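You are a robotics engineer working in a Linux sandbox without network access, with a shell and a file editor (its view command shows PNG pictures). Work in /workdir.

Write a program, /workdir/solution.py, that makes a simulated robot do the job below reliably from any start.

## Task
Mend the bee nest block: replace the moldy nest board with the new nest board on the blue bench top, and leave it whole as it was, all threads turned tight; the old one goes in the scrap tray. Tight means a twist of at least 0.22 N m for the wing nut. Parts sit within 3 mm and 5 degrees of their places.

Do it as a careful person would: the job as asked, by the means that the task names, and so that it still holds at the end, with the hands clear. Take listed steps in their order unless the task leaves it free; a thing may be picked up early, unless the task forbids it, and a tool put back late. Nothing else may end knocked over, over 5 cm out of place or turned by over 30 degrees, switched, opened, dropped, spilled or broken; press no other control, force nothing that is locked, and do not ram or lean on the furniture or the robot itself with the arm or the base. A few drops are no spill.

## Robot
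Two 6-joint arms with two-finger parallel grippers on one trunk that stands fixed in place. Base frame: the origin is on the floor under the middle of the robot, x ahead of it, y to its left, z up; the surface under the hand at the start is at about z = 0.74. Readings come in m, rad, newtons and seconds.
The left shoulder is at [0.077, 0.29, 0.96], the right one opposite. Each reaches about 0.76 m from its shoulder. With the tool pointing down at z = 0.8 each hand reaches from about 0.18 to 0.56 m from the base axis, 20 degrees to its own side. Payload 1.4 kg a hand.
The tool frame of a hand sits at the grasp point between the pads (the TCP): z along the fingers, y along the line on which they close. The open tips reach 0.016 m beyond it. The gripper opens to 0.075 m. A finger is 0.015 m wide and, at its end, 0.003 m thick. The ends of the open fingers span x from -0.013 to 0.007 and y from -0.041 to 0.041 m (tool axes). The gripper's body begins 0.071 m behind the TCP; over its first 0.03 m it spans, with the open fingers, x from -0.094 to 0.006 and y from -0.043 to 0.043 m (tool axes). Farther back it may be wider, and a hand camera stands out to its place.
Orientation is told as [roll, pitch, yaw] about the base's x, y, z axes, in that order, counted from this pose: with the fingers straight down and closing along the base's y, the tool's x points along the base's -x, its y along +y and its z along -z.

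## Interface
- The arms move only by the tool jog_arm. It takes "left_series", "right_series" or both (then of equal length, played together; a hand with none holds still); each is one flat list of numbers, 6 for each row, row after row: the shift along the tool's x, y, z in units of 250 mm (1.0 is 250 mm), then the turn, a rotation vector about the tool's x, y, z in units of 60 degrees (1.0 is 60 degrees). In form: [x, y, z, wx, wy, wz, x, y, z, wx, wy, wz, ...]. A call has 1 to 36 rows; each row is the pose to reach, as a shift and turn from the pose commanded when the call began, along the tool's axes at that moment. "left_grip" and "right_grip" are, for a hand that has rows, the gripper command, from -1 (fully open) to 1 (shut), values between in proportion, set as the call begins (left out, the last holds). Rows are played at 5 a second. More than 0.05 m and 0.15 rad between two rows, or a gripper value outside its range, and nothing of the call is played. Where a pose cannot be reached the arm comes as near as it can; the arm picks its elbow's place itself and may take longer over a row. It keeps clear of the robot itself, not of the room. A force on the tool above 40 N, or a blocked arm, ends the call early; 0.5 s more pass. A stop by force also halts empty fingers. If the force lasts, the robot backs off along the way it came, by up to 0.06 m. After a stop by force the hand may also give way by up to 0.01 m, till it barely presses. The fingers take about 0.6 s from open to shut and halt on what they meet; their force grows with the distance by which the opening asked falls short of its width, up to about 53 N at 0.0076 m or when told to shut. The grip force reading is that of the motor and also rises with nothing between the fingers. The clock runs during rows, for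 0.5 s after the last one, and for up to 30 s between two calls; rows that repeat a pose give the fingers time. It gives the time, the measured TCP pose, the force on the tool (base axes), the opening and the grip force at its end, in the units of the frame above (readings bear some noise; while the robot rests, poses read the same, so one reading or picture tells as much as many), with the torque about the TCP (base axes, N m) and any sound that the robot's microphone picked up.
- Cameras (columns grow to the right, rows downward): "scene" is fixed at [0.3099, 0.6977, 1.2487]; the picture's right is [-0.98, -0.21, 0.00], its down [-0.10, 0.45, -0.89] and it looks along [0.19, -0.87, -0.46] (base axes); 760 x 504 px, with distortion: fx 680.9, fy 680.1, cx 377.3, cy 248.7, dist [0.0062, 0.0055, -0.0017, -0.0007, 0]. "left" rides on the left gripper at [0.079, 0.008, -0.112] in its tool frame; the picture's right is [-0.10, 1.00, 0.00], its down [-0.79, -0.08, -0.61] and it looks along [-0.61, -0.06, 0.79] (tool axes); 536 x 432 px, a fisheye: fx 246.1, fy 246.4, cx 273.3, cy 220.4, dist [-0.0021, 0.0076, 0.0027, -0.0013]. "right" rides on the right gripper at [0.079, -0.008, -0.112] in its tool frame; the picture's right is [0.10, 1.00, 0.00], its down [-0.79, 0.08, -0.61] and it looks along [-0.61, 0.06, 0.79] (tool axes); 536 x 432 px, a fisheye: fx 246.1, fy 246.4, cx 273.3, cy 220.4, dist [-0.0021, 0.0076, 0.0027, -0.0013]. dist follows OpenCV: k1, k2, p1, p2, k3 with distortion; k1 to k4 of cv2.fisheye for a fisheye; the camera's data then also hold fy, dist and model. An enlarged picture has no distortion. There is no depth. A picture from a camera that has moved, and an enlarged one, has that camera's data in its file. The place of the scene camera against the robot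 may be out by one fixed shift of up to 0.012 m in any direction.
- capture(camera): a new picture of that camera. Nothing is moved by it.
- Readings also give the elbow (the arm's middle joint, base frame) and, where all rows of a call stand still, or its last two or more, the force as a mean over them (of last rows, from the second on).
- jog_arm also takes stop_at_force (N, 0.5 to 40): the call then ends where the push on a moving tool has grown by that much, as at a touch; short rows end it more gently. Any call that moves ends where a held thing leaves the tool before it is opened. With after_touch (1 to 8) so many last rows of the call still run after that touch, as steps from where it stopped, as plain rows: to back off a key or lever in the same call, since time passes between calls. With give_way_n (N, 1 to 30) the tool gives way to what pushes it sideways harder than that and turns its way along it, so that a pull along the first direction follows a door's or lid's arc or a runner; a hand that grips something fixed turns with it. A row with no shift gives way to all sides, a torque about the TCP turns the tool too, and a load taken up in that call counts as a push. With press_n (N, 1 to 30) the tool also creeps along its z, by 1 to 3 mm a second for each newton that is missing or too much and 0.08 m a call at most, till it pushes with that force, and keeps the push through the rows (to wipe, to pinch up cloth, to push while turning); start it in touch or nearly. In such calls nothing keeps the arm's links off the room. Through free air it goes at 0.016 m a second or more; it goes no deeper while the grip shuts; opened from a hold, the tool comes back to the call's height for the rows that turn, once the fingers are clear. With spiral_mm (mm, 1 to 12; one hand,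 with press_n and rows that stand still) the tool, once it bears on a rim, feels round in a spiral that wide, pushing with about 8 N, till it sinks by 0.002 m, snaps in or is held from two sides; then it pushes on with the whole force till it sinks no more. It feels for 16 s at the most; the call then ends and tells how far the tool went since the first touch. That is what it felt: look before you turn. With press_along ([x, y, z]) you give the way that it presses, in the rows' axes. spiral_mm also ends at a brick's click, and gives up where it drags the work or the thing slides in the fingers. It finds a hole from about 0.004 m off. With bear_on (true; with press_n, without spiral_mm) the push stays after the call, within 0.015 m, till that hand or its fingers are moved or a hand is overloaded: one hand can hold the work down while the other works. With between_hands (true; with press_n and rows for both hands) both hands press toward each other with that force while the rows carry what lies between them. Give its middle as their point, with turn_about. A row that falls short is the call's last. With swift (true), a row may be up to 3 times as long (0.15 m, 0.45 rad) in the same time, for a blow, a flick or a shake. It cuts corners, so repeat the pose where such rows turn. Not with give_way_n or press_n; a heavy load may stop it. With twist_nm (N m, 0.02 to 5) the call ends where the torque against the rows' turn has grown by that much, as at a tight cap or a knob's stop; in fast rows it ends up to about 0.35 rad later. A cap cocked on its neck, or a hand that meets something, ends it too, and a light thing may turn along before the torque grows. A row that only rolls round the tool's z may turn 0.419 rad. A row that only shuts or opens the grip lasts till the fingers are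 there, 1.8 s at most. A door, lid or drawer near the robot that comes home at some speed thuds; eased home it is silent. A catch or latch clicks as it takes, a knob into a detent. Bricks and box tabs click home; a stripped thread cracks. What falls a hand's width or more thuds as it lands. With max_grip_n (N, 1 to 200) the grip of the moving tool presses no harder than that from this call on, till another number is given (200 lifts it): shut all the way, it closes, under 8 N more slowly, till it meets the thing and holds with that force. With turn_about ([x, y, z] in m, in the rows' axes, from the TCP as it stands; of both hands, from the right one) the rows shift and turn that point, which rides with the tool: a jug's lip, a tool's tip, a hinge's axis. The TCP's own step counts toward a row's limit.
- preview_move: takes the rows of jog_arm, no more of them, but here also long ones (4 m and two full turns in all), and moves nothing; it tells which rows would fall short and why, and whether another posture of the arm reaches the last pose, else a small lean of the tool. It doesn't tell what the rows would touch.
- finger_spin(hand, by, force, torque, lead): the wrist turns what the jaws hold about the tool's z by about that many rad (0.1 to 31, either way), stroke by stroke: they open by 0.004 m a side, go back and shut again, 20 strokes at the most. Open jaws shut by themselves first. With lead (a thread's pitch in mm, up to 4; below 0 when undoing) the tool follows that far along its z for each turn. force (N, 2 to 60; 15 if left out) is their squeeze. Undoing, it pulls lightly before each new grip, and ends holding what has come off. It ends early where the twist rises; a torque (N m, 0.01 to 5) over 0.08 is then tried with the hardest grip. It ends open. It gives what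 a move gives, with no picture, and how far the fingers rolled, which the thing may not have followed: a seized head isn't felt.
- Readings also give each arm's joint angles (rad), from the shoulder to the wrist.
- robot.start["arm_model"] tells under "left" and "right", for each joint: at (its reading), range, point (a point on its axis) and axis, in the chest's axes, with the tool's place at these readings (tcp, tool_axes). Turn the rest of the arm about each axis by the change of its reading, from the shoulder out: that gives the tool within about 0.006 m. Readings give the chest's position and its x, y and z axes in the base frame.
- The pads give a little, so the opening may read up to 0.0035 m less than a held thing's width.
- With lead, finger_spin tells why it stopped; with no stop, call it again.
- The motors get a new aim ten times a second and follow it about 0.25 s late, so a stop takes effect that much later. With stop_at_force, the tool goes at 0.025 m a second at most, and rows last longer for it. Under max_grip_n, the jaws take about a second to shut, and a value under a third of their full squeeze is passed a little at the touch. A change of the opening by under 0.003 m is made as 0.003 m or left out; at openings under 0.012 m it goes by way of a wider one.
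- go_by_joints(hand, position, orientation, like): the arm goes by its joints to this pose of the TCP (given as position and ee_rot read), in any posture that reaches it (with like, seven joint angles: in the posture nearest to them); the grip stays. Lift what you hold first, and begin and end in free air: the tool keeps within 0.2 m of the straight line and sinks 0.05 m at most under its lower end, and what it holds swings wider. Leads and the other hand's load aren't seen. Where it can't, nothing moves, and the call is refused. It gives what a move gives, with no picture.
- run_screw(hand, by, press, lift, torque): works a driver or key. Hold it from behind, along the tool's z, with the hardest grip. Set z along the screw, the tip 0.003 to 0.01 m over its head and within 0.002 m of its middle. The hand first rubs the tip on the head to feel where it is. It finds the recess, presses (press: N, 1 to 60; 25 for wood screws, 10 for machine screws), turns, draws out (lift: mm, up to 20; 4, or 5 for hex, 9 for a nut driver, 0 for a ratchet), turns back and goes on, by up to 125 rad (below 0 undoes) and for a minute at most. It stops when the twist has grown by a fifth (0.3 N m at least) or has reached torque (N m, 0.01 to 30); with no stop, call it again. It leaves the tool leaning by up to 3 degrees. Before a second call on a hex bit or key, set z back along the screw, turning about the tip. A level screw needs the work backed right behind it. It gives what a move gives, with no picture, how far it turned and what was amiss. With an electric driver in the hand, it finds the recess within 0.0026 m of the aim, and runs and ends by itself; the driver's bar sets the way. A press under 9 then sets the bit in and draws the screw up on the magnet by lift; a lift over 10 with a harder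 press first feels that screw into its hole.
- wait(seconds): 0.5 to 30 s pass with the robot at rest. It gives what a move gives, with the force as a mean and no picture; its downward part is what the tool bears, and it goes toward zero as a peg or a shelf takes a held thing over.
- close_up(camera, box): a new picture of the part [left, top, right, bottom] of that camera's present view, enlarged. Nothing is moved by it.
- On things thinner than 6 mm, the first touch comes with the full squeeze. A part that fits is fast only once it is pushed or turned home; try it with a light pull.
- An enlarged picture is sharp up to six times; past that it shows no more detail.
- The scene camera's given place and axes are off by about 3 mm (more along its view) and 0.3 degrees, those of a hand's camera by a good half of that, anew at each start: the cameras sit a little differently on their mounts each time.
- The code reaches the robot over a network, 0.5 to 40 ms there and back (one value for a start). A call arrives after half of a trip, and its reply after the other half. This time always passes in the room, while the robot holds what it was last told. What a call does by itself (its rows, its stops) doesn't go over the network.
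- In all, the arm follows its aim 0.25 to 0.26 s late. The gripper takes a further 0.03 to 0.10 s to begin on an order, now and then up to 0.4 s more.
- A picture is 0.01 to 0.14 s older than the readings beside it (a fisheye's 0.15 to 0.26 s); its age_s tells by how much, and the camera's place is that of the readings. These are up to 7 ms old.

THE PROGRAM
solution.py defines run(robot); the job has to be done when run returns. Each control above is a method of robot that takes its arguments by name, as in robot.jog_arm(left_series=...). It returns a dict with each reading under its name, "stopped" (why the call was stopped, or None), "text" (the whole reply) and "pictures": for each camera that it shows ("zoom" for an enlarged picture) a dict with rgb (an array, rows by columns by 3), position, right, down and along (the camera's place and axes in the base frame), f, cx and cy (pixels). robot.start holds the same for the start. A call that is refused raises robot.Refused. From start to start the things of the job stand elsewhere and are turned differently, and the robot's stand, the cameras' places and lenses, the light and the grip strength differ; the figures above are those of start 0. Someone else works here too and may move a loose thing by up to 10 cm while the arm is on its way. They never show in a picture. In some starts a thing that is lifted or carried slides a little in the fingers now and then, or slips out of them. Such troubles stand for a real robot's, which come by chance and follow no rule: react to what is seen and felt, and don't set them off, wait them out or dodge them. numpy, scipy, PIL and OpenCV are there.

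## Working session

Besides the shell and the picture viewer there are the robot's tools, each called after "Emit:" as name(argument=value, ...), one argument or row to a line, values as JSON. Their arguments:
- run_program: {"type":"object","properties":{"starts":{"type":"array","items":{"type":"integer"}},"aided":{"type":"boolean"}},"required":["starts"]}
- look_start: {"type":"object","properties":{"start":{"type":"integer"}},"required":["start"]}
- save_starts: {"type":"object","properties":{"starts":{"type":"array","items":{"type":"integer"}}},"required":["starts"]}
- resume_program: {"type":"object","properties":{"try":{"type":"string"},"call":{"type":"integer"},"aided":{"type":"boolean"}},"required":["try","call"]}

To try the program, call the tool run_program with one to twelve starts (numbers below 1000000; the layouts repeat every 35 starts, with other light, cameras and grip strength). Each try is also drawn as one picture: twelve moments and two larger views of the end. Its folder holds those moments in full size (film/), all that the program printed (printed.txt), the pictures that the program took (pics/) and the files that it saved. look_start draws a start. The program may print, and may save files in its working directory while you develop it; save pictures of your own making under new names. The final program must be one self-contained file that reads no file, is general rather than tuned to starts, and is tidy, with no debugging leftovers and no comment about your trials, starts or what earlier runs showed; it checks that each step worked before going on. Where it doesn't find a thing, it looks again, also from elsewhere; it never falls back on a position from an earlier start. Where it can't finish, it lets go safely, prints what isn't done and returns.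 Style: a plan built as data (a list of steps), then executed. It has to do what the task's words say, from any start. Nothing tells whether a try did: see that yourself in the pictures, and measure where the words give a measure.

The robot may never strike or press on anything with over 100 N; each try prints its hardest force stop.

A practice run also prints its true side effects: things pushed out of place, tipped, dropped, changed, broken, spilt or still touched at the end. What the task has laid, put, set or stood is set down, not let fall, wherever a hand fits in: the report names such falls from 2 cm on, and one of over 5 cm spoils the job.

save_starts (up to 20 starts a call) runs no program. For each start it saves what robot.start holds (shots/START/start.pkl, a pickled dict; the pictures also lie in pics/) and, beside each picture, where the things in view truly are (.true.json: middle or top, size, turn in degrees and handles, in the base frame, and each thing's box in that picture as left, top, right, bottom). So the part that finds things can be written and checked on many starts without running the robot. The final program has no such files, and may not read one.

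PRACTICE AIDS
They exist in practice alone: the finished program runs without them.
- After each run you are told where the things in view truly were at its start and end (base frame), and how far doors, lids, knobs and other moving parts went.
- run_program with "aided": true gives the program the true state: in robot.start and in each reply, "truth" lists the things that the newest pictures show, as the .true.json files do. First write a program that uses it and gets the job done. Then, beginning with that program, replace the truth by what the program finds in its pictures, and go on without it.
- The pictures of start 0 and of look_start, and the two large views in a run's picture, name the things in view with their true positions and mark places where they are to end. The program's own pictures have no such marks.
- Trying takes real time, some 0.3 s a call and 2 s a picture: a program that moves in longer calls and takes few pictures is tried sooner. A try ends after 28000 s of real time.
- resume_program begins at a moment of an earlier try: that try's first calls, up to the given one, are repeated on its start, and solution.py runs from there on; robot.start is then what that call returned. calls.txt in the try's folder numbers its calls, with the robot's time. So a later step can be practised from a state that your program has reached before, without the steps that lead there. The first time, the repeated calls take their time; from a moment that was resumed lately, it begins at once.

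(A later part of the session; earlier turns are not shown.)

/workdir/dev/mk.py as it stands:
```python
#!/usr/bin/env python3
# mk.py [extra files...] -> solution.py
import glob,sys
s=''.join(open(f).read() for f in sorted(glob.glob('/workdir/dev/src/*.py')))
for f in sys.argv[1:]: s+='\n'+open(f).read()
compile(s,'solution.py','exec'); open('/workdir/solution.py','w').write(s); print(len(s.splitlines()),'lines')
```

Emit:
run_program(
  starts=[141,145,147,157,162,169,174,149],
  aided=true,
)

```text
start 141: the program ran to its end; ended at 256 s after 180 calls; force stops 0; side effects: none; picture: runs/030_start141/film.png
truly, at the start (base frame, m): nest board middle [0.405, 0.085, 0.769], turned -30.0 degrees; nest board middle [0.405, 0.085, 0.784], turned -30.0 degrees; nest board middle [0.376, 0.272, 0.747], turned 116.0 degrees; nest board middle [0.405, 0.085, 0.814], turned -30.0 degrees; nest board middle [0.405, 0.085, 0.829], turned -30.0 degrees; roof board middle [0.405, 0.085, 0.845], turned -30.0 degrees; wing nut middle [0.376, 0.035, 0.862], turned -30.0 degrees; wing nut middle [0.434, 0.135, 0.862], turned -30.0 degrees; moldy nest board middle [0.405, 0.085, 0.799], turned -30.0 degrees; scrap tray top [0.394, -0.133, 0.744], turned -94.0 degrees; nest block foot middle [0.405, 0.085, 0.804], turned -30.0 degrees; scrap tray middle [0.394, -0.133, 0.751], turned -94.0 degrees; escape cone middle [0.27, -0.35, 0.766], turned -90.0 degrees; escape cone middle [0.27, -0.42, 0.766], turned -90.0 degrees
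truly, at the end (base frame, m): nest board middle [0.404, 0.086, 0.769], turned -30.0 degrees; nest board middle [0.404, 0.086, 0.784], turned -30.0 degrees; nest board middle [0.376, 0.272, 0.747], turned 116.0 degrees; nest board middle [0.404, 0.086, 0.814], turned -30.0 degrees; nest board middle [0.404, 0.086, 0.829], turned -30.0 degrees; roof board middle [0.404, 0.086, 0.845], turned -30.0 degrees; wing nut middle [0.375, 0.035, 0.862], turned -30.0 degrees; wing nut middle [0.433, 0.136, 0.862], turned -30.0 degrees; moldy nest board middle [0.404, 0.086, 0.799], turned -30.0 degrees; scrap tray top [0.394, -0.133, 0.744], turned -94.0 degrees; escape cone middle [0.27, -0.42, 0.766], turned -90.0 degrees; escape cone middle [0.27, -0.35, 0.766], turned -90.0 degrees; short batten middle [0.457, -0.43, 0.749], turned 0.0 degrees; short batten middle [0.457, -0.377, 0.749], turned 0.0 degrees; mini hive roof middle [0.32, 0.7, 0.755], turned -90.0 degrees; frame feeder middle [0.5, 0.582, 0.795], turned -90.0 degrees
180 256s end real 362 s

start 145: the program ran to its end; ended at 435 s after 292 calls; force stops 0; side effects: none; picture: runs/030_start145/film.png
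truly, at the start (base frame, m): nest board middle [0.505, 0.085, 0.769], turned -30.0 degrees; nest board middle [0.505, 0.085, 0.784], turned -30.0 degrees; nest board middle [0.509, 0.301, 0.747], turned 117.0 degrees; nest board middle [0.505, 0.085, 0.814], turned -30.0 degrees; nest board middle [0.505, 0.085, 0.829], turned -30.0 degrees; roof board middle [0.505, 0.085, 0.845], turned -30.0 degrees; wing nut middle [0.476, 0.035, 0.862], turned -30.0 degrees; wing nut middle [0.534, 0.135, 0.862], turned -30.0 degrees; moldy nest board middle [0.505, 0.085, 0.799], turned -30.0 degrees; scrap tray top [0.454, -0.112, 0.744], turned -95.0 degrees; scrap tray middle [0.454, -0.112, 0.751], turned -95.0 degrees; nest block foot middle [0.505, 0.085, 0.804], turned -30.0 degrees; escape cone middle [0.37, -0.35, 0.766], turned -90.0 degrees
truly, at the end (base frame, m): nest board middle [0.505, 0.084, 0.769], turned -30.0 degrees; nest board middle [0.505, 0.084, 0.784], turned -30.0 degrees; nest board middle [0.509, 0.301, 0.747], turned 117.0 degrees; nest board middle [0.505, 0.084, 0.814], turned -30.0 degrees; nest board middle [0.505, 0.084, 0.829], turned -30.0 degrees; roof board middle [0.505, 0.084, 0.845], turned -30.0 degrees; wing nut middle [0.476, 0.033, 0.862], turned -30.0 degrees; wing nut middle [0.534, 0.134, 0.862], turned -30.0 degrees; moldy nest board middle [0.505, 0.084, 0.799], turned -30.0 degrees; scrap tray top [0.454, -0.112, 0.744], turned -95.0 degrees; escape cone middle [0.37, -0.42, 0.766], turned -90.0 degrees; escape cone middle [0.37, -0.35, 0.766], turned -90.0 degrees; long batten middle [0.347, -0.735, 0.749], turned -90.0 degrees; short batten middle [0.557, -0.43, 0.749], turned 0.0 degrees
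292 435s end real 624 s

start 147: the program ran to its end; ended at 244 s after 165 calls; force stops 0; side effects: none; picture: runs/030_start147/film.png
truly, at the start (base frame, m): nest board middle [0.405, -0.015, 0.769], turned -30.0 degrees; nest board middle [0.405, -0.015, 0.784], turned -30.0 degrees; nest board middle [0.419, 0.199, 0.747], turned 138.0 degrees; nest board middle [0.405, -0.015, 0.814], turned -30.0 degrees; nest board middle [0.405, -0.015, 0.829], turned -30.0 degrees; roof board middle [0.405, -0.015, 0.845], turned -30.0 degrees; wing nut middle [0.376, -0.065, 0.862], turned -30.0 degrees; wing nut middle [0.434, 0.035, 0.862], turned -30.0 degrees; moldy nest board middle [0.405, -0.015, 0.799], turned -30.0 degrees; scrap tray top [0.355, -0.292, 0.744], turned -77.0 degrees; scrap tray middle [0.355, -0.292, 0.751], turned -77.0 degrees; nest block foot middle [0.405, -0.015, 0.804], turned -30.0 degrees; escape cone middle [0.27, -0.45, 0.766], turned -90.0 degrees; escape cone middle [0.27, -0.52, 0.766], turned -90.0 degrees; leaflet middle [0.667, 0.062, 0.873], turned -99.0 degrees; short batten middle [0.457, -0.477, 0.749], turned 0.0 degrees
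truly, at the end (base frame, m): nest board middle [0.404, -0.015, 0.769], turned -30.0 degrees; nest board middle [0.404, -0.015, 0.784], turned -30.0 degrees; nest board middle [0.419, 0.199, 0.747], turned 138.0 degrees; nest board middle [0.404, -0.015, 0.814], turned -30.0 degrees; nest board middle [0.404, -0.015, 0.829], turned -30.0 degrees; roof board middle [0.404, -0.015, 0.845], turned -30.0 degrees; wing nut middle [0.375, -0.065, 0.862], turned -30.0 degrees; wing nut middle [0.433, 0.035, 0.862], turned -30.0 degrees; moldy nest board middle [0.404, -0.015, 0.799], turned -30.0 degrees; scrap tray top [0.355, -0.292, 0.744], turned -77.0 degrees; escape cone middle [0.27, -0.45, 0.766], turned -90.0 degrees; escape cone middle [0.27, -0.52, 0.766], turned -90.0 degrees; scrap tray middle [0.355, -0.292, 0.751], turned -77.0 degrees; mini hive roof middle [0.32, 0.6, 0.755], turned -90.0 degrees; frame feeder middle [0.5, 0.482, 0.795], turned -90.0 degrees; short batten middle [0.457, -0.477, 0.749], turned 0.0 degrees
165 244s end real 343 s

start 157: the program ran to its end; ended at 288 s after 207 calls; force stops 0; side effects: none; picture: runs/030_start157/film.png
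truly, at the start (base frame, m): nest board middle [0.455, 0.085, 0.769], turned -30.0 degrees; nest board middle [0.455, 0.085, 0.784], turned -30.0 degrees; nest board middle [0.5, 0.267, 0.747], turned 76.0 degrees; nest board middle [0.455, 0.085, 0.814], turned -30.0 degrees; nest board middle [0.455, 0.085, 0.829], turned -30.0 degrees; roof board middle [0.455, 0.085, 0.845], turned -30.0 degrees; wing nut middle [0.426, 0.035, 0.862], turned -30.0 degrees; wing nut middle [0.484, 0.135, 0.862], turned -30.0 degrees; moldy nest board middle [0.455, 0.085, 0.799], turned -30.0 degrees; scrap tray top [0.507, -0.14, 0.744], turned -84.0 degrees; nest block foot middle [0.455, 0.085, 0.804], turned -30.0 degrees; scrap tray middle [0.507, -0.14, 0.751], turned -84.0 degrees; escape cone middle [0.32, -0.35, 0.766], turned -90.0 degrees; escape cone middle [0.32, -0.42, 0.766], turned -90.0 degrees
truly, at the end (base frame, m): nest board middle [0.454, 0.086, 0.769], turned -30.0 degrees; nest board middle [0.454, 0.086, 0.784], turned -30.0 degrees; nest board middle [0.5, 0.267, 0.747], turned 76.0 degrees; nest board middle [0.454, 0.086, 0.814], turned -30.0 degrees; nest board middle [0.454, 0.086, 0.829], turned -30.0 degrees; roof board middle [0.454, 0.086, 0.845], turned -30.0 degrees; wing nut middle [0.425, 0.036, 0.862], turned -30.0 degrees; wing nut middle [0.483, 0.137, 0.862], turned -30.0 degrees; moldy nest board middle [0.454, 0.086, 0.799], turned -30.0 degrees; scrap tray top [0.507, -0.14, 0.744], turned -84.0 degrees; escape cone middle [0.32, -0.42, 0.766], turned -90.0 degrees; escape cone middle [0.32, -0.35, 0.766], turned -90.0 degrees; short batten middle [0.507, -0.43, 0.749], turned 0.0 degrees; short batten middle [0.507, -0.377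, 0.749], turned 0.0 degrees; long batten middle [0.297, -0.735, 0.749], turned -90.0 degrees; mini hive roof middle [0.37, 0.7, 0.755], turned -90.0 degrees
207 288s end real 434 s

start 162: the program ran to its end; ended at 340 s after 242 calls; force stops 0; side effects: none; picture: runs/030_start162/film.png
truly, at the start (base frame, m): nest board middle [0.455, -0.065, 0.769], turned -30.0 degrees; nest board middle [0.455, -0.065, 0.784], turned -30.0 degrees; nest board middle [0.525, 0.107, 0.747], turned 106.0 degrees; nest board middle [0.455, -0.065, 0.814], turned -30.0 degrees; nest board middle [0.455, -0.065, 0.829], turned -30.0 degrees; roof board middle [0.455, -0.065, 0.845], turned -30.0 degrees; wing nut middle [0.426, -0.115, 0.862], turned -30.0 degrees; wing nut middle [0.484, -0.015, 0.862], turned -30.0 degrees; moldy nest board middle [0.455, -0.065, 0.799], turned -30.0 degrees; scrap tray top [0.419, -0.304, 0.744], turned -110.0 degrees; scrap tray middle [0.419, -0.304, 0.751], turned -110.0 degrees; nest block foot middle [0.455, -0.065, 0.804], turned -30.0 degrees; escape cone middle [0.32, -0.5, 0.766], turned -90.0 degrees; escape cone middle [0.32, -0.57, 0.766], turned -90.0 degrees; short batten middle [0.507, -0.527, 0.749], turned 0.0 degrees; short batten middle [0.507, -0.58, 0.749], turned 0.0 degrees
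truly, at the end (base frame, m): nest board middle [0.455, -0.065, 0.769], turned -30.0 degrees; nest board middle [0.455, -0.065, 0.784], turned -30.0 degrees; nest board middle [0.525, 0.107, 0.747], turned 106.0 degrees; nest board middle [0.455, -0.065, 0.814], turned -30.0 degrees; nest board middle [0.455, -0.065, 0.829], turned -30.0 degrees; roof board middle [0.455, -0.065, 0.845], turned -30.0 degrees; wing nut middle [0.426, -0.115, 0.862], turned -30.0 degrees; wing nut middle [0.484, -0.015, 0.862], turned -30.0 degrees; moldy nest board middle [0.455, -0.065, 0.799], turned -30.0 degrees; scrap tray top [0.419, -0.304, 0.744], turned -110.0 degrees; escape cone middle [0.32, -0.5, 0.766], turned -90.0 degrees; escape cone middle [0.32, -0.57, 0.766], turned -90.0 degrees; mini hive roof middle [0.37, 0.55, 0.755], turned -90.0 degrees; scrap tray middle [0.419, -0.304, 0.751], turned -110.0 degrees; mini frame middle [0.55, 0.477, 0.795], turned -90.0 degrees; frame feeder middle [0.55, 0.432, 0.795], turned -90.0 degrees
242 340s end real 562 s

start 169: the program ran to its end; ended at 384 s after 274 calls; force stops 0; side effects: none; picture: runs/030_start169/film.png
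truly, at the start (base frame, m): nest board middle [0.455, 0.035, 0.769], turned -30.0 degrees; nest board middle [0.455, 0.035, 0.784], turned -30.0 degrees; nest board middle [0.506, 0.238, 0.747], turned -162.0 degrees; nest board middle [0.455, 0.035, 0.814], turned -30.0 degrees; nest board middle [0.455, 0.035, 0.829], turned -30.0 degrees; roof board middle [0.455, 0.035, 0.845], turned -30.0 degrees; wing nut middle [0.426, -0.015, 0.862], turned -30.0 degrees; wing nut middle [0.484, 0.085, 0.862], turned -30.0 degrees; moldy nest board middle [0.455, 0.035, 0.799], turned -30.0 degrees; scrap tray top [0.419, -0.233, 0.744], turned -67.0 degrees; scrap tray middle [0.419, -0.233, 0.751], turned -67.0 degrees; nest block foot middle [0.455, 0.035, 0.804], turned -30.0 degrees; escape cone middle [0.32, -0.4, 0.766], turned -90.0 degrees; escape cone middle [0.32, -0.47, 0.766], turned -90.0 degrees; short batten middle [0.507, -0.427, 0.749], turned 0.0 degrees
truly, at the end (base frame, m): nest board middle [0.454, 0.035, 0.769], turned -30.0 degrees; nest board middle [0.454, 0.035, 0.784], turned -30.0 degrees; nest board middle [0.506, 0.238, 0.747], turned -162.0 degrees; nest board middle [0.454, 0.035, 0.814], turned -30.0 degrees; nest board middle [0.454, 0.035, 0.829], turned -30.0 degrees; roof board middle [0.454, 0.035, 0.845], turned -30.0 degrees; wing nut middle [0.425, -0.016, 0.862], turned -30.0 degrees; wing nut middle [0.483, 0.085, 0.862], turned -30.0 degrees; moldy nest board middle [0.454, 0.035, 0.799], turned -30.0 degrees; scrap tray top [0.419, -0.233, 0.744], turned -67.0 degrees; escape cone middle [0.32, -0.4, 0.766], turned -90.0 degrees; escape cone middle [0.32, -0.47, 0.766], turned -90.0 degrees; scrap tray middle [0.419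, -0.233, 0.751], turned -67.0 degrees; mini hive roof middle [0.37, 0.65, 0.755], turned -90.0 degrees; short batten middle [0.507, -0.427, 0.749], turned 0.0 degrees; short batten middle [0.507, -0.48, 0.749], turned 0.0 degrees
274 384s end real 599 s

start 174: the program ran to its end; ended at 400 s after 288 calls; force stops 0; side effects: none; picture: runs/030_start174/film.png
truly, at the start (base frame, m): nest board middle [0.405, 0.035, 0.769], turned -30.0 degrees; nest board middle [0.405, 0.035, 0.784], turned -30.0 degrees; nest board middle [0.37, 0.234, 0.747], turned 103.0 degrees; nest board middle [0.405, 0.035, 0.814], turned -30.0 degrees; nest board middle [0.405, 0.035, 0.829], turned -30.0 degrees; roof board middle [0.405, 0.035, 0.845], turned -30.0 degrees; wing nut middle [0.376, -0.015, 0.862], turned -30.0 degrees; wing nut middle [0.434, 0.085, 0.862], turned -30.0 degrees; moldy nest board middle [0.405, 0.035, 0.799], turned -30.0 degrees; scrap tray top [0.371, -0.246, 0.744], turned -66.0 degrees; scrap tray middle [0.371, -0.246, 0.751], turned -66.0 degrees; nest block foot middle [0.405, 0.035, 0.804], turned -30.0 degrees; escape cone middle [0.27, -0.4, 0.766], turned -90.0 degrees; escape cone middle [0.27, -0.47, 0.766], turned -90.0 degrees; short batten middle [0.457, -0.427, 0.749], turned 0.0 degrees; leaflet middle [0.689, 0.01, 0.873], turned -91.0 degrees
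truly, at the end (base frame, m): nest board middle [0.404, 0.036, 0.769], turned -30.0 degrees; nest board middle [0.404, 0.036, 0.784], turned -30.0 degrees; nest board middle [0.37, 0.234, 0.747], turned 103.0 degrees; nest board middle [0.404, 0.036, 0.814], turned -30.0 degrees; nest board middle [0.404, 0.036, 0.829], turned -30.0 degrees; roof board middle [0.404, 0.036, 0.845], turned -30.0 degrees; wing nut middle [0.375, -0.014, 0.862], turned -30.0 degrees; wing nut middle [0.433, 0.086, 0.862], turned -30.0 degrees; moldy nest board middle [0.404, 0.036, 0.799], turned -30.0 degrees; scrap tray top [0.371, -0.246, 0.744], turned -66.0 degrees; escape cone middle [0.27, -0.4, 0.766], turned -90.0 degrees; escape cone middle [0.27, -0.47, 0.766], turned -90.0 degrees; scrap tray middle [0.371, -0.246, 0.751], turned -66.0 degrees; short batten middle [0.457, -0.427, 0.749], turned 0.0 degrees; short batten middle [0.457, -0.48, 0.749], turned 0.0 degrees; frame feeder middle [0.5, 0.532, 0.795], turned -90.0 degrees
288 400s end real 583 s

start 149: the program ran to its end; ended at 300 s after 209 calls; force stops 0; side effects: none; picture: runs/030_start149/film.png
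truly, at the start (base frame, m): nest board middle [0.455, 0.085, 0.769], turned -30.0 degrees; nest board middle [0.455, 0.085, 0.784], turned -30.0 degrees; nest board middle [0.486, 0.276, 0.747], turned 116.0 degrees; nest board middle [0.455, 0.085, 0.814], turned -30.0 degrees; nest board middle [0.455, 0.085, 0.829], turned -30.0 degrees; roof board middle [0.455, 0.085, 0.845], turned -30.0 degrees; wing nut middle [0.426, 0.035, 0.862], turned -30.0 degrees; wing nut middle [0.484, 0.135, 0.862], turned -30.0 degrees; moldy nest board middle [0.455, 0.085, 0.799], turned -30.0 degrees; scrap tray top [0.422, -0.178, 0.744], turned -86.0 degrees; nest block foot middle [0.455, 0.085, 0.804], turned -30.0 degrees; scrap tray middle [0.422, -0.178, 0.751], turned -86.0 degrees; escape cone middle [0.32, -0.35, 0.766], turned -90.0 degrees; escape cone middle [0.32, -0.42, 0.766], turned -90.0 degrees
truly, at the end (base frame, m): nest board middle [0.456, 0.085, 0.769], turned -30.0 degrees; nest board middle [0.456, 0.085, 0.784], turned -30.0 degrees; nest board middle [0.486, 0.276, 0.747], turned 116.0 degrees; nest board middle [0.456, 0.085, 0.814], turned -30.0 degrees; nest board middle [0.456, 0.085, 0.829], turned -30.0 degrees; roof board middle [0.456, 0.085, 0.845], turned -30.0 degrees; wing nut middle [0.427, 0.034, 0.862], turned -30.0 degrees; wing nut middle [0.485, 0.135, 0.862], turned -30.0 degrees; moldy nest board middle [0.456, 0.085, 0.799], turned -30.0 degrees; scrap tray top [0.422, -0.178, 0.744], turned -86.0 degrees; escape cone middle [0.32, -0.42, 0.766], turned -90.0 degrees; escape cone middle [0.32, -0.35, 0.766], turned -90.0 degrees; short batten middle [0.507, -0.43, 0.749], turned 0.0 degrees; short batten middle [0.507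, -0.377, 0.749], turned 0.0 degrees; scrap tray middle [0.422, -0.178, 0.751], turned -86.0 degrees; long batten middle [0.297, -0.735, 0.749], turned -90.0 degrees
209 300s end real 447 s
```

```bash
cd /workdir/runs; for d in 030_*; do echo == $d; grep -E "ERR|block s " $d/log.txt | cut -c13-125; done
```

```text
== 030_start141
   fit the block s q 0.83 d [  5.5  -2.4 -11.3   5.9  -0.9   6.2] sd [0.3 0.5 0.2 1.5 0.8 1.8] 
   fit the block s q 0.82 d [ 0.7  0.2  0.   0.1 -0.3  2.6] sd [0.3 0.4 0.2 1.3 0.7 1.5] 
ERR watch believed [1.7 6.1 1.3] true [1.8 6.8 1. ] diff [ 0.1  0.8 -0.3]
   fit the block s q 0.83 d [ 0.9 -0.   0.   0.2 -0.2  1.3] sd [0.3 0.5 0.2 1.3 0.7 1.5] 
ERR watch believed [ 0.5  0.7 -0. ] true [0.9 0.5 0. ] diff [ 0.4 -0.2  0. ]
ERR FINAL believed [ 0.5  0.7 -0. ] true [0.9 0.5 0. ] diff [ 0.4 -0.2  0. ]
   fit the block s q 0.80 d [ 0.  -0.   0.   0.1 -0.  -1.3] sd [0.2 0.5 0.2 1.3 0.7 1.6] 
ERR watch believed [ -1.7 -11.   -3.5] true [ -1.4 -11.3  -4. ] diff [ 0.3 -0.3 -0.5]
   fit the block s q 0.81 d [ 0.4 -0.1  0.1  0.2 -0.1  1.6] sd [0.3 0.5 0.2 1.3 0.7 1.6] 
ERR watch believed [-0.3 -1.1  0.1] true [-0.4 -1.4  0. ] diff [-0.1 -0.3 -0.1]
ERR FINAL believed [-0.3 -1.1  0.1] true [-0.4 -1.4  0. ] diff [-0.1 -0.3 -0.1]
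   fit the block s q 0.82 d [ 0.4 -0.4  0.   0.2 -0.2  1.7] sd [0.2 0.4 0.2 1.3 0.7 1.6] 
ERR watch believed [ 2.6  5.8 -2.7] true [ 2.3  6.  -3. ] diff [-0.3  0.2 -0.3]
   fit the block s q 0.82 d [0.3 0.  0.1 0.  0.  1.1] sd [0.3 0.5 0.2 1.3 0.7 1.5] 
ERR watch believed [0.  1.7 0.1] true [0.4 1.4 0. ] diff [ 0.3 -0.3 -0.1]
   fit the block s q 0.82 d [0.5 0.1 0.  0.2 0.  1.5] sd [0.3 0.5 0.2 1.3 0.7 1.5] 
ERR watch believed [ 0.   1.  -0.1] true [0.4 1.4 0. ] diff [0.3 0.4 0.1]
ERR FINAL believed [ 0.   1.  -0.1] true [0.4 1.4 0. ] diff [0.3 0.4 0.1]
== 030_start145
   fit the block s q 0.81 d [-13.1 -14.2  -4.4  -1.8   8.  -36.7] sd [0.1 0.4 0.2 1.7 0.8 1.8] 
   fit the block s q 0.78 d [ 0.6 -0.7 -0.1  0.2  1.6 -6.2] sd [0.1 0.3 0.1 1.4 0.7 1.5] 
ERR watch believed [ 4.3 26.7  2.8] true [ 4.8 26.6  3. ] diff [ 0.5 -0.2  0.2]
   fit the block s q 0.80 d [ 1.3 -0.7 -0.1  0.3  0.8 -0.3] sd [0.1 0.3 0.1 1.4 0.6 1.5] 
ERR watch believed [1.2 1.6 0.2] true [1.3 1.8 0. ] diff [ 0.1  0.3 -0.2]
   fit the block s q 0.80 d [ 0.2 -0.3  0.1 -0.1  0.6 -2.3] sd [0.1 0.3 0.1 1.4 0.6 1.5] 
ERR watch believed [-0.8 -2.1 -0.3] true [-0.8 -2.7  0. ] diff [-0.  -0.6  0.3]
   fit the block s q 0.79 d [-0.7 -0.4 -0.   0.3  0.2 -1.4] sd [0.1 0.4 0.1 1.4 0.6 1.5] 
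ERR watch believed [-1.3  1.6 -0.1] true [-1.8  1.3  0. ] diff [-0.5 -0.3  0.1]
   fit the block s q 0.80 d [ 0.1  0.1 -0.  -0.2  0.2 -0.1] sd [0.1 0.3 0.1 1.4 0.6 1.5] 
ERR watch believed [-0.  -0.6  0. ] true [ 0.5 -0.9  0. ] diff [ 0.5 -0.3 -0. ]
ERR FINAL believed [-0.  -0.6  0. ] true [ 0.5 -0.9  0. ] diff [ 0.5 -0.3 -0. ]
   fit the block s q 0.78 d [-1.4 -0.5 -0.   0.2  0.2 -3.9] sd [0.1 0.3 0.1 1.4 0.6 1.5] 
ERR watch believed [-7.2 21.9  2.2] true [-7.5 22.1  2. ] diff [-0.3  0.2 -0.2]
   fit the block s q 0.81 d [ 0.8 -0.1  0.   0.2  0.3  0.3] sd [0.1 0.3 0.1 1.4 0.6 1.5] 
ERR watch believed [1.8 2.5 0.4] true [2.2 2.3 1. ] diff [ 0.3 -0.2  0.6]
   fit the block s q 0.81 d [ 0.2  0.1 -0.  -0.   0.4 -1.7] sd [0.1 0.3 0.1 1.4 0.6 1.5] 
ERR watch believed [-1.3 -1.8 -0.4] true [-1.3 -1.8  0. ] diff [ 0.1 -0.   0.4]
   fit the block s q 0.81 d [-0.3  0.1 -0.  -0.1  0.2 -2.2] sd [0.1 0.3 0.1 1.4 0.6 1.5] 
ERR watch believed [-1.6  0.1 -0.1] true [-1.4  0.4  0. ] diff [0.2 0.3 0.1]
   fit the block s q 0.81 d [-0.1  0.2 -0.   0.3  0.2 -0.7] sd [0.1 0.3 0.1 1.4 0.6 1.5] 
ERR watch believed [-0.5 -0.   0. ] true [-0.9 -0.5  0. ] diff [-0.4 -0.5 -0. ]
ERR FINAL believed [-0.5 -0.   0. ] true [-0.9 -0.5  0. ] diff [-0.4 -0.5 -0. ]
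   fit the block s q 0.80 d [ 1.  -0.5  0.1 -0.3  0.1 -1. ] sd [0.1 0.3 0.1 1.4 0.6 1.4] 
ERR watch believed [-2.9 21.4 -0.1] true [-2.5 21.4  0. ] diff [ 0.4 -0.   0.1]
   fit the block s q 0.80 d [ 0.4 -0.  -0.   0.2  0.2  0.9] sd [0.1 0.3 0.1 1.4 0.6 1.5] 
ERR watch believed [1.  2.7 0.3] true [0.8 2.7 0. ] diff [-0.2  0.1 -0.3]
   fit the block s q 0.81 d [ 0.3  0.2 -0.   0.2  0.1  1.1] sd [0.1 0.3 0.1 1.4 0.6 1.5] 
ERR watch believed [-0.8 -0.8 -0.2] true [-0.9 -0.5  0. ] diff [-0.   0.3  0.2]
ERR FINAL believed [-0.8 -0.8 -0.2] true [-0.9 -0.5  0. ] diff [-0.   0.3  0.2]
== 030_start147
   fit the block s q 0.76 d [ -0.2   4.6  -9.4   1.2  -2.7 -21.1] sd [0.3 0.4 0.2 1.5 0.9 1.6] 
   fit the block s q 0.76 d [-0.  -1.   0.   0.   0.3 -2.9] sd [0.2 0.3 0.2 1.2 0.8 1.3] 
ERR watch believed [-1.2 -9.1  0. ] true [-1.8 -9.   0. ] diff [-0.7  0.  -0. ]
   fit the block s q 0.76 d [ 1.  -1.2 -0.  -0.1  0.2  1.2] sd [0.2 0.3 0.2 1.2 0.8 1.3] 
ERR watch believed [ 0.8 -1.1  0.1] true [ 1.  -1.7  0. ] diff [ 0.2 -0.7 -0.1]
ERR FINAL believed [ 0.8 -1.1  0.1] true [ 1.  -1.7  0. ] diff [ 0.2 -0.7 -0.1]
   fit the block s q 0.78 d [-1.7  0.7  0.   0.1  0.1 -5. ] sd [0.3 0.3 0.2 1.2 0.7 1.2] 
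ERR watch believed [-5.1 -6.1  3.4] true [-5.5 -6.5  3. ] diff [-0.4 -0.4 -0.4]
   fit the block s q 0.76 d [ 0.4 -0.5  0.   0.   0.   1.8] sd [0.2 0.3 0.2 1.2 0.8 1.3] 
ERR watch believed [-0.   1.1 -0. ] true [-0.5  0.9  0. ] diff [-0.5 -0.3  0. ]
ERR FINAL believed [-0.   1.1 -0. ] true [-0.5  0.9  0. ] diff [-0.5 -0.3  0. ]
   fit the block s q 0.75 d [ 1.5 -1.2 -0.1  0.1  0.1  1.1] sd [0.2 0.3 0.2 1.2 0.8 1.4] 
ERR watch believed [-1.5 -4.4 -0.1] true [-1.5 -5.4  0. ] diff [-0.1 -1.   0.1]
   fit the block s q 0.76 d [ 0.4 -0.5  0.  -0.   0.1  1. ] sd [0.2 0.3 0.2 1.2 0.8 1.3] 
ERR watch believed [-0.3  0.8  0. ] true [-0.5  0.9  0. ] diff [-0.2  0.1 -0. ]
ERR FINAL believed [-0.3  0.8  0. ] true [-0.5  0.9  0. ] diff [-0.2  0.1 -0. ]
== 030_start149
   fit the block s q 0.83 d [-4.9  0.3 -5.   2.4 -0.8  1. ] sd [0.1 0.3 0.2 1.6 0.8 1.5] 
   fit the block s q 0.81 d [-0.2  0.1  0.1 -0.3  0.  -0.1] sd [0.1 0.3 0.2 1.3 0.7 1.3] 
ERR watch believed [0.  7.1 1. ] true [-0.4  6.7  1. ] diff [-0.4 -0.4 -0. ]
   fit the block s q 0.81 d [ 0.8 -0.3  0.1  0.  -0.   0.8] sd [0.1 0.3 0.2 1.3 0.7 1.3] 
ERR watch believed [0.7 0.9 0.1] true [0.9 0.5 0. ] diff [ 0.1 -0.4 -0.1]
ERR FINAL believed [0.7 0.9 0.1] true [0.9 0.5 0. ] diff [ 0.1 -0.4 -0.1]
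   fit the block s q 0.81 d [ 0.2 -0.1  0.1  0.1 -0.3  0.2] sd [0.1 0.3 0.2 1.3 0.7 1.3] 
ERR watch believed [-1.5 -8.4 -3.6] true [-2.2 -8.2 -4. ] diff [-0.6  0.2 -0.4]
   fit the block s q 0.82 d [ 0.2 -0.2  0.  -0.2 -0.1  0.9] sd [0.1 0.3 0.2 1.3 0.7 1.3] 
ERR watch believed [-0.6  0.5  0.2] true [-1.4  0.4  0. ] diff [-0.7 -0.1 -0.2]
ERR FINAL believed [-0.6  0.5  0.2] true [-1.4  0.4  0. ] diff [-0.7 -0.1 -0.2]
   fit the block s q 0.82 d [ 0.1 -0.   0.  -0.2 -0.2 -1. ] sd [0.1 0.3 0.2 1.3 0.7 1.3] 
ERR watch believed [ 3.4  7.  -2.7] true [ 3.2  6.5 -3. ] diff [-0.2 -0.5 -0.3]
   fit the block s q 0.82 d [ 0.8 -0.2 -0.   0.1  0.1  1.5] sd [0.1 0.3 0.2 1.3 0.7 1.3] 
ERR watch believed [0.3 2.3 0.2] true [-0.1  2.2  0. ] diff [-0.5 -0.  -0.2]
   fit the block s q 0.81 d [ 0.2 -0.2 -0.  -0.2 -0.1 -0.7] sd [0.1 0.3 0.2 1.3 0.7 1.3] 
ERR watch believed [ 0.4  1.5 -0.1] true [0.4 1.4 0. ] diff [ 0.  -0.2  0.1]
   fit the block s q 0.80 d [-0.  -0.1  0.  -0.1 -0.  -0.2] sd [0.1 0.3 0.2 1.3 0.7 1.3] 
ERR watch believed [ 0.2 -1.9 -0. ] true [ 0.1 -2.2  0. ] diff [-0.  -0.3  0. ]
   fit the block s q 0.81 d [ 0.2 -0.1 -0.   0.1  0.   0.3] sd [0.1 0.3 0.2 1.3 0.7 1.3] 
ERR watch believed [ 0.1 -0.7 -0. ] true [ 0.5 -0.9  0. ] diff [ 0.4 -0.1  0. ]
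ERR FINAL believed [ 0.1 -0.7 -0. ] true [ 0.5 -0.9  0. ] diff [ 0.4 -0.1  0. ]
== 030_start157
   fit the block s q 0.80 d [-12.8  -1.  -10.2   5.6   2.7 -14.8] sd [0.5 0.4 0.2 1.3 0.8 1.5] 
   fit the block s q 0.80 d [ 0.5  0.3 -0.1  0.2  0.5 -1.9] sd [0.4 0.4 0.2 1.1 0.7 1.4] 
ERR watch believed [ 2.2  0.8 -1.4] true [ 2.6  1.5 -1. ] diff [0.4 0.7 0.4]
   fit the block s q 0.80 d [ 0.7 -0.5 -0.1  0.4  0.2  2.7] sd [0.4 0.4 0.2 1.1 0.7 1.3] 
ERR watch believed [ 1.4 -0.2  0.4] true [ 1.4 -0.4  0. ] diff [-0.  -0.2 -0.4]
ERR FINAL believed [ 1.4 -0.2  0.4] true [ 1.4 -0.4  0. ] diff [-0.  -0.2 -0.4]
   fit the block s q 0.82 d [-0.3 -0.1 -0.1 -0.1  0.2 -1.2] sd [0.4 0.4 0.2 1.1 0.7 1.2] 
ERR watch believed [2.6 6.3 2.1] true [3.2 6.4 2. ] diff [ 0.6  0.2 -0.1]
   fit the block s q 0.81 d [ 0.7 -0.2 -0.1  0.2  0.1  2.2] sd [0.4 0.4 0.2 1.1 0.7 1.3] 
ERR watch believed [1.4 0.6 0.5] true [1.7 1.  1. ] diff [0.3 0.4 0.5]
   fit the block s q 0.80 d [ 0.6 -0.  -0.   0.  -0.   0.6] sd [0.4 0.4 0.2 1.1 0.7 1.3] 
ERR watch believed [-0.3  2.7 -0.2] true [-0.6  3.1  0. ] diff [-0.3  0.4  0.2]
   fit the block s q 0.80 d [ 0.  -0.3 -0.   0.3  0.   0.4] sd [0.4 0.4 0.2 1.1 0.7 1.3] 
ERR watch believed [-0.5 -2.1 -0.1] true [ 0.1 -2.2  0. ] diff [ 0.6 -0.2  0.1]
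   fit the block s q 0.81 d [-0.  -0.  -0.  -0.   0.2 -0.9] sd [0.4 0.4 0.2 1.1 0.7 1.3] 
ERR watch believed [-0.6  1.1 -0.1] true [-0.5  0.9  0. ] diff [ 0.1 -0.2  0.1]
ERR FINAL believed [-0.6  1.1 -0.1] true [-0.5  0.9  0. ] diff [ 0.1 -0.2  0.1]
   fit the block s q 0.82 d [-0.1  0.1  0.  -0.2 -0.  -0.3] sd [0.4 0.4 0.2 1.1 0.7 1.2] 
ERR watch believed [ 0.5 -7.4  4.1] true [ 0.8 -7.6  4. ] diff [ 0.3 -0.1 -0.1]
   fit the block s q 0.80 d [ 0.4 -0.  -0.   0.2  0.1  0.3] sd [0.4 0.4 0.2 1.1 0.7 1.3] 
ERR watch believed [ 0.5  1.2 -0. ] true [0.4 1.4 0. ] diff [-0.1  0.2  0. ]
ERR FINAL believed [ 0.5  1.2 -0. ] true [0.4 1.4 0. ] diff [-0.1  0.2  0. ]
== 030_start162
   fit the block s q 0.88 d [ -0.2   9.1  -9.    4.9   1.6 -11.6] sd [0.5 0.2 0.3 1.  1.  0.9] 
   fit the block s q 0.85 d [-0.3 -0.   0.1  0.7 -0.6 -2.4] sd [0.4 0.2 0.3 0.9 0.9 0.8] 
ERR watch believed [-43.7  36.9   0.4] true [-44.   37.2   0. ] diff [-0.3  0.3 -0.4]
   fit the block s q 0.87 d [-0.3 -1.6 -0.   0.1 -0.3 -1.3] sd [0.4 0.2 0.3 0.9 0.9 0.8] 
ERR watch believed [-1.3 -1.1 -0.1] true [-1.7 -1.   0. ] diff [-0.4  0.1  0.1]
   fit the block s q 0.87 d [-0.3 -1.1 -0.   0.1 -0.2 -2.6] sd [0.4 0.2 0.3 0.9 0.9 0.8] 
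ERR watch believed [-2.9  0.2 -0.2] true [-3.6  0.3  0. ] diff [-0.7  0.1  0.2]
   fit the block s q 0.86 d [ 0.1 -0.3  0.  -0.  -0.1 -0.1] sd [0.4 0.2 0.3 0.9 0.9 0.8] 
ERR watch believed [1.1 0.8 0.1] true [0.9 0.5 0. ] diff [-0.2 -0.3 -0.1]
ERR FINAL believed [1.1 0.8 0.1] true [0.9 0.5 0. ] diff [-0.2 -0.3 -0.1]
   fit the block s q 0.87 d [ 0.1  0.1  0.1  0.3 -0.3 -0.7] sd [0.3 0.2 0.3 0.9 0.8 0.8] 
ERR watch believed [-36.1  33.2  -2.7] true [-36.1  33.6  -3. ] diff [-0.   0.4 -0.3]
   fit the block s q 0.87 d [-0.2 -0.6 -0.  -0.1 -0.1 -0.1] sd [0.4 0.2 0.3 0.8 0.9 0.8] 
ERR watch believed [-1.7 -0.3 -0. ] true [-2.2 -0.1  0. ] diff [-0.5  0.2  0. ]
   fit the block s q 0.87 d [-0.1 -0.4 -0.   0.  -0.   0.1] sd [0.4 0.2 0.3 0.8 0.9 0.8] 
ERR watch believed [ 0.2 -0.6 -0.1] true [ 0.5 -0.9  0. ] diff [ 0.2 -0.3  0.1]
ERR FINAL believed [ 0.2 -0.6 -0.1] true [ 0.5 -0.9  0. ] diff [ 0.2 -0.3  0.1]
   fit the block s q 0.86 d [-0.1  0.3  0.   0.1 -0.2 -1.4] sd [0.4 0.2 0.3 0.9 0.8 0.8] 
ERR watch believed [-34.8  34.8  -0.7] true [-34.9  35.5  -1. ] diff [-0.1  0.6 -0.3]
   fit the block s q 0.85 d [-0.2 -0.6 -0.  -0.1 -0.  -0.9] sd [0.4 0.2 0.3 0.8 0.9 0.8] 
ERR watch believed [-1.8  0.4 -0.1] true [-2.2 -0.1  0. ] diff [-0.5 -0.5  0.1]
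   fit the block s q 0.86 d [-0.3 -0.5 -0.  -0.2 -0.1 -0.6] sd [0.4 0.2 0.3 0.8 0.9 0.8] 
ERR watch believed [ 0.5 -0.  -0. ] true [0. 0. 0.] diff [-0.5  0.   0. ]
ERR FINAL believed [ 0.5 -0.  -0. ] true [0. 0. 0.] diff [-0.5  0.   0. ]
== 030_start169
   fit the block s q 0.85 d [ 3.9  0.1 -7.5  1.2 -0.4  5.2] sd [0.6 0.1 0.3 0.9 1.2 0.8] 
   fit the block s q 0.83 d [-0.4 -0.5 -0.   0.3 -0.1 -0.3] sd [0.5 0.1 0.3 0.7 1.  0.6] 
ERR watch believed [-3.8 -4.   0.1] true [-4.2 -4.7  0. ] diff [-0.4 -0.7 -0.1]
   fit the block s q 0.83 d [-0.6 -2.   0.   0.1 -0.1 -2.3] sd [0.5 0.1 0.3 0.7 1.  0.6] 
ERR watch believed [-2.3 -1.4 -0.4] true [-2.6 -1.5  0. ] diff [-0.3 -0.1  0.4]
   fit the block s q 0.83 d [-0.2 -0.8  0.   0.2 -0.1 -1. ] sd [0.5 0.1 0.3 0.7 1.  0.6] 
ERR watch believed [-2.1 -0.7 -0. ] true [-1.7 -1.   0. ] diff [ 0.3 -0.3  0. ]
   fit the block s q 0.84 d [-0.1 -0.6  0.  -0.1 -0.3  0.1] sd [0.5 0.1 0.3 0.7 1.  0.6] 
ERR watch believed [-1.5  0.2 -0. ] true [-2.2 -0.1  0. ] diff [-0.7 -0.3  0. ]
ERR FINAL believed [-1.5  0.2 -0. ] true [-2.2 -0.1  0. ] diff [-0.7 -0.3  0. ]
   fit the block s q 0.84 d [ 0.1  0.7 -0.  -0.1 -0.1  2.3] sd [0.5 0.1 0.3 0.7 1.  0.6] 
ERR watch believed [-4.3  2.4 -1.3] true [-4.6  2.  -1. ] diff [-0.3 -0.5  0.3]
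   fit the block s q 0.83 d [-1.4 -1.9 -0.1  0.3  0.1  1.7] sd [0.5 0.1 0.3 0.7 1.  0.6] 
ERR watch believed [-1.4 -1.   0.3] true [-1.7 -1.   0. ] diff [-0.3 -0.  -0.3]
   fit the block s q 0.84 d [-0.7 -1.  -0.   0.1 -0.4  0.8] sd [0.5 0.1 0.3 0.7 1.  0.6] 
ERR watch believed [-2.5 -0.1  0.1] true [-3.1 -0.6  0. ] diff [-0.6 -0.5 -0.1]
   fit the block s q 0.83 d [-1.1 -0.5 -0.   0.  -0.1  0.5] sd [0.5 0.1 0.3 0.7 1.  0.6] 
ERR watch believed [-1.5  0.  -0.1] true [-2.2 -0.1  0. ] diff [-0.7 -0.1  0.1]
ERR FINAL believed [-1.5  0.  -0.1] true [-2.2 -0.1  0. ] diff [-0.7 -0.1  0.1]
   fit the block s q 0.84 d [-0.8 -1.  -0.  -0.2 -0.1 -1.4] sd [0.4 0.1 0.3 0.7 0.9 0.7] 
ERR watch believed [-10.2   4.3  -2.2] true [-10.5   4.3  -2. ] diff [-0.4  0.   0.2]
   fit the block s q 0.84 d [-0.4 -0.8 -0.  -0.2 -0.  -0.5] sd [0.5 0.1 0.3 0.7 1.  0.6] 
ERR watch believed [-4.  -0.5 -0.1] true [-4.5 -0.2  0. ] diff [-0.4  0.3  0.1]
   fit the block s q 0.84 d [-0.5 -0.4 -0.  -0.  -0.1 -0.8] sd [0.5 0.1 0.3 0.7 1.  0.6] 
ERR watch believed [-3.8 -0.3  0. ] true [-4.5 -0.2  0. ] diff [-0.7  0.1 -0. ]
   fit the block s q 0.83 d [-0.4 -0.4  0.   0.2  0.2  0.9] sd [0.5 0.1 0.3 0.7 1.  0.6] 
ERR watch believed [-0.4  0.7  0. ] true [-0.5  0.9  0. ] diff [-0.1  0.2 -0. ]
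ERR FINAL believed [-0.4  0.7  0. ] true [-0.5  0.9  0. ] diff [-0.1  0.2 -0. ]
== 030_start174
   fit the block s q 0.79 d [ 6.7  7.6  0.3 -2.7  3.7 12.7] sd [0.3 0.3 0.2 1.4 0.8 1.5] 
   fit the block s q 0.78 d [ 1.  -0.1  0.1 -1.  -0.1  4.5] sd [0.2 0.3 0.2 1.2 0.7 1.3] 
ERR watch believed [ 5.3 -3.1  0.9] true [ 5.1 -2.8  1. ] diff [-0.2  0.3  0.1]
   fit the block s q 0.79 d [ 2.5 -0.3  0.  -0.3 -0.2  5.5] sd [0.2 0.3 0.2 1.2 0.7 1.3] 
ERR watch believed [ 4.3 -0.2  0.5] true [4.5 0.3 0. ] diff [ 0.1  0.5 -0.5]
   fit the block s q 0.80 d [ 0.8 -0.4  0.  -0.3 -0.   2. ] sd [0.2 0.3 0.2 1.2 0.7 1.3] 
ERR watch believed [-0.2  1.7  0.1] true [-0.2  2.2  0. ] diff [ 0.   0.6 -0.1]
   fit the block s q 0.79 d [-0.1  0.1  0.  -0.2 -0.   0.9] sd [0.2 0.3 0.2 1.2 0.7 1.3] 
ERR watch believed [-1.8 -0.4 -0.3] true [-2.2 -0.2  0. ] diff [-0.4  0.2  0.3]
   fit the block s q 0.78 d [-0.  -0.3  0.  -0.4 -0.1  0.9] sd [0.2 0.3 0.2 1.2 0.7 1.3] 
ERR watch believed [-1.2  1.2 -0.3] true [-1.9  1.2  0. ] diff [-0.7 -0.   0.3]
   fit the block s q 0.79 d [ 0.3  0.2  0.  -0.1 -0.   0.7] sd [0.2 0.3 0.2 1.2 0.7 1.3] 
ERR watch believed [ 0.  -0.   0.1] true [0. 0. 0.] diff [-0.   0.  -0.1]
ERR FINAL believed [ 0.  -0.   0.1] true [0. 0. 0.] diff [-0.   0.  -0.1]
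   fit the block s q 0.80 d [-0.3  0.3  0.1 -0.3 -0.2 -0. ] sd [0.2 0.3 0.2 1.2 0.7 1.2] 
ERR watch believed [-0.  -1.7  1. ] true [-0.3 -1.4  1. ] diff [-0.3  0.3  0. ]
   fit the block s q 0.79 d [ 1.7 -0.1  0.  -0.2 -0.1  3.4] sd [0.2 0.3 0.2 1.2 0.7 1.3] 
ERR watch believed [1.9 1.5 0.7] true [1.7 1.  1. ] diff [-0.2 -0.5  0.3]
   fit the block s q 0.79 d [ 1.1 -0.6  0.  -0.2 -0.1  2.8] sd [0.2 0.3 0.2 1.2 0.7 1.3] 
ERR watch believed [ 0.2  2.2 -0.2] true [-0.2  2.2  0. ] diff [-0.4  0.1  0.2]
   fit the block s q 0.80 d [ 0.2  0.1 -0.  -0.1 -0.   0.5] sd [0.2 0.3 0.2 1.2 0.7 1.3] 
ERR watch believed [-0.6  0.  -0.1] true [-0.9 -0.5  0. ] diff [-0.2 -0.5  0.1]
ERR FINAL believed [-0.6  0.  -0.1] true [-0.9 -0.5  0. ] diff [-0.2 -0.5  0.1]
   fit the block s q 0.79 d [ 0.7 -0.3  0.  -0.2 -0.1  1.6] sd [0.2 0.3 0.2 1.2 0.7 1.3] 
ERR watch believed [-1.4  5.4 -1. ] true [-1.7  4.8 -1. ] diff [-0.3 -0.5 -0. ]
   fit the block s q 0.79 d [ 1.  -0.3 -0.  -0.   0.   2.9] sd [0.2 0.3 0.2 1.2 0.7 1.3] 
ERR watch believed [1.8 0.6 0.2] true [1.7 1.  0. ] diff [-0.1  0.4 -0.2]
   fit the block s q 0.80 d [ 0.8 -0.3  0.  -0.2 -0.1  1.9] sd [0.2 0.3 0.2 1.2 0.7 1.3] 
ERR watch believed [0.4 1.3 0.2] true [0.3 1.4 0. ] diff [-0.1  0.1 -0.2]
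ERR FINAL believed [0.4 1.3 0.2] true [0.3 1.4 0. ] diff [-0.1  0.1 -0.2]
```

```bash
cd /workdir/dev && python3 mk.py && awk 'length>120' src/*.py; python3 -m pyflakes /workdir/solution.py 2>&1 | head
```

```text
2079 lines
python3.13: No module named pyflakes
```

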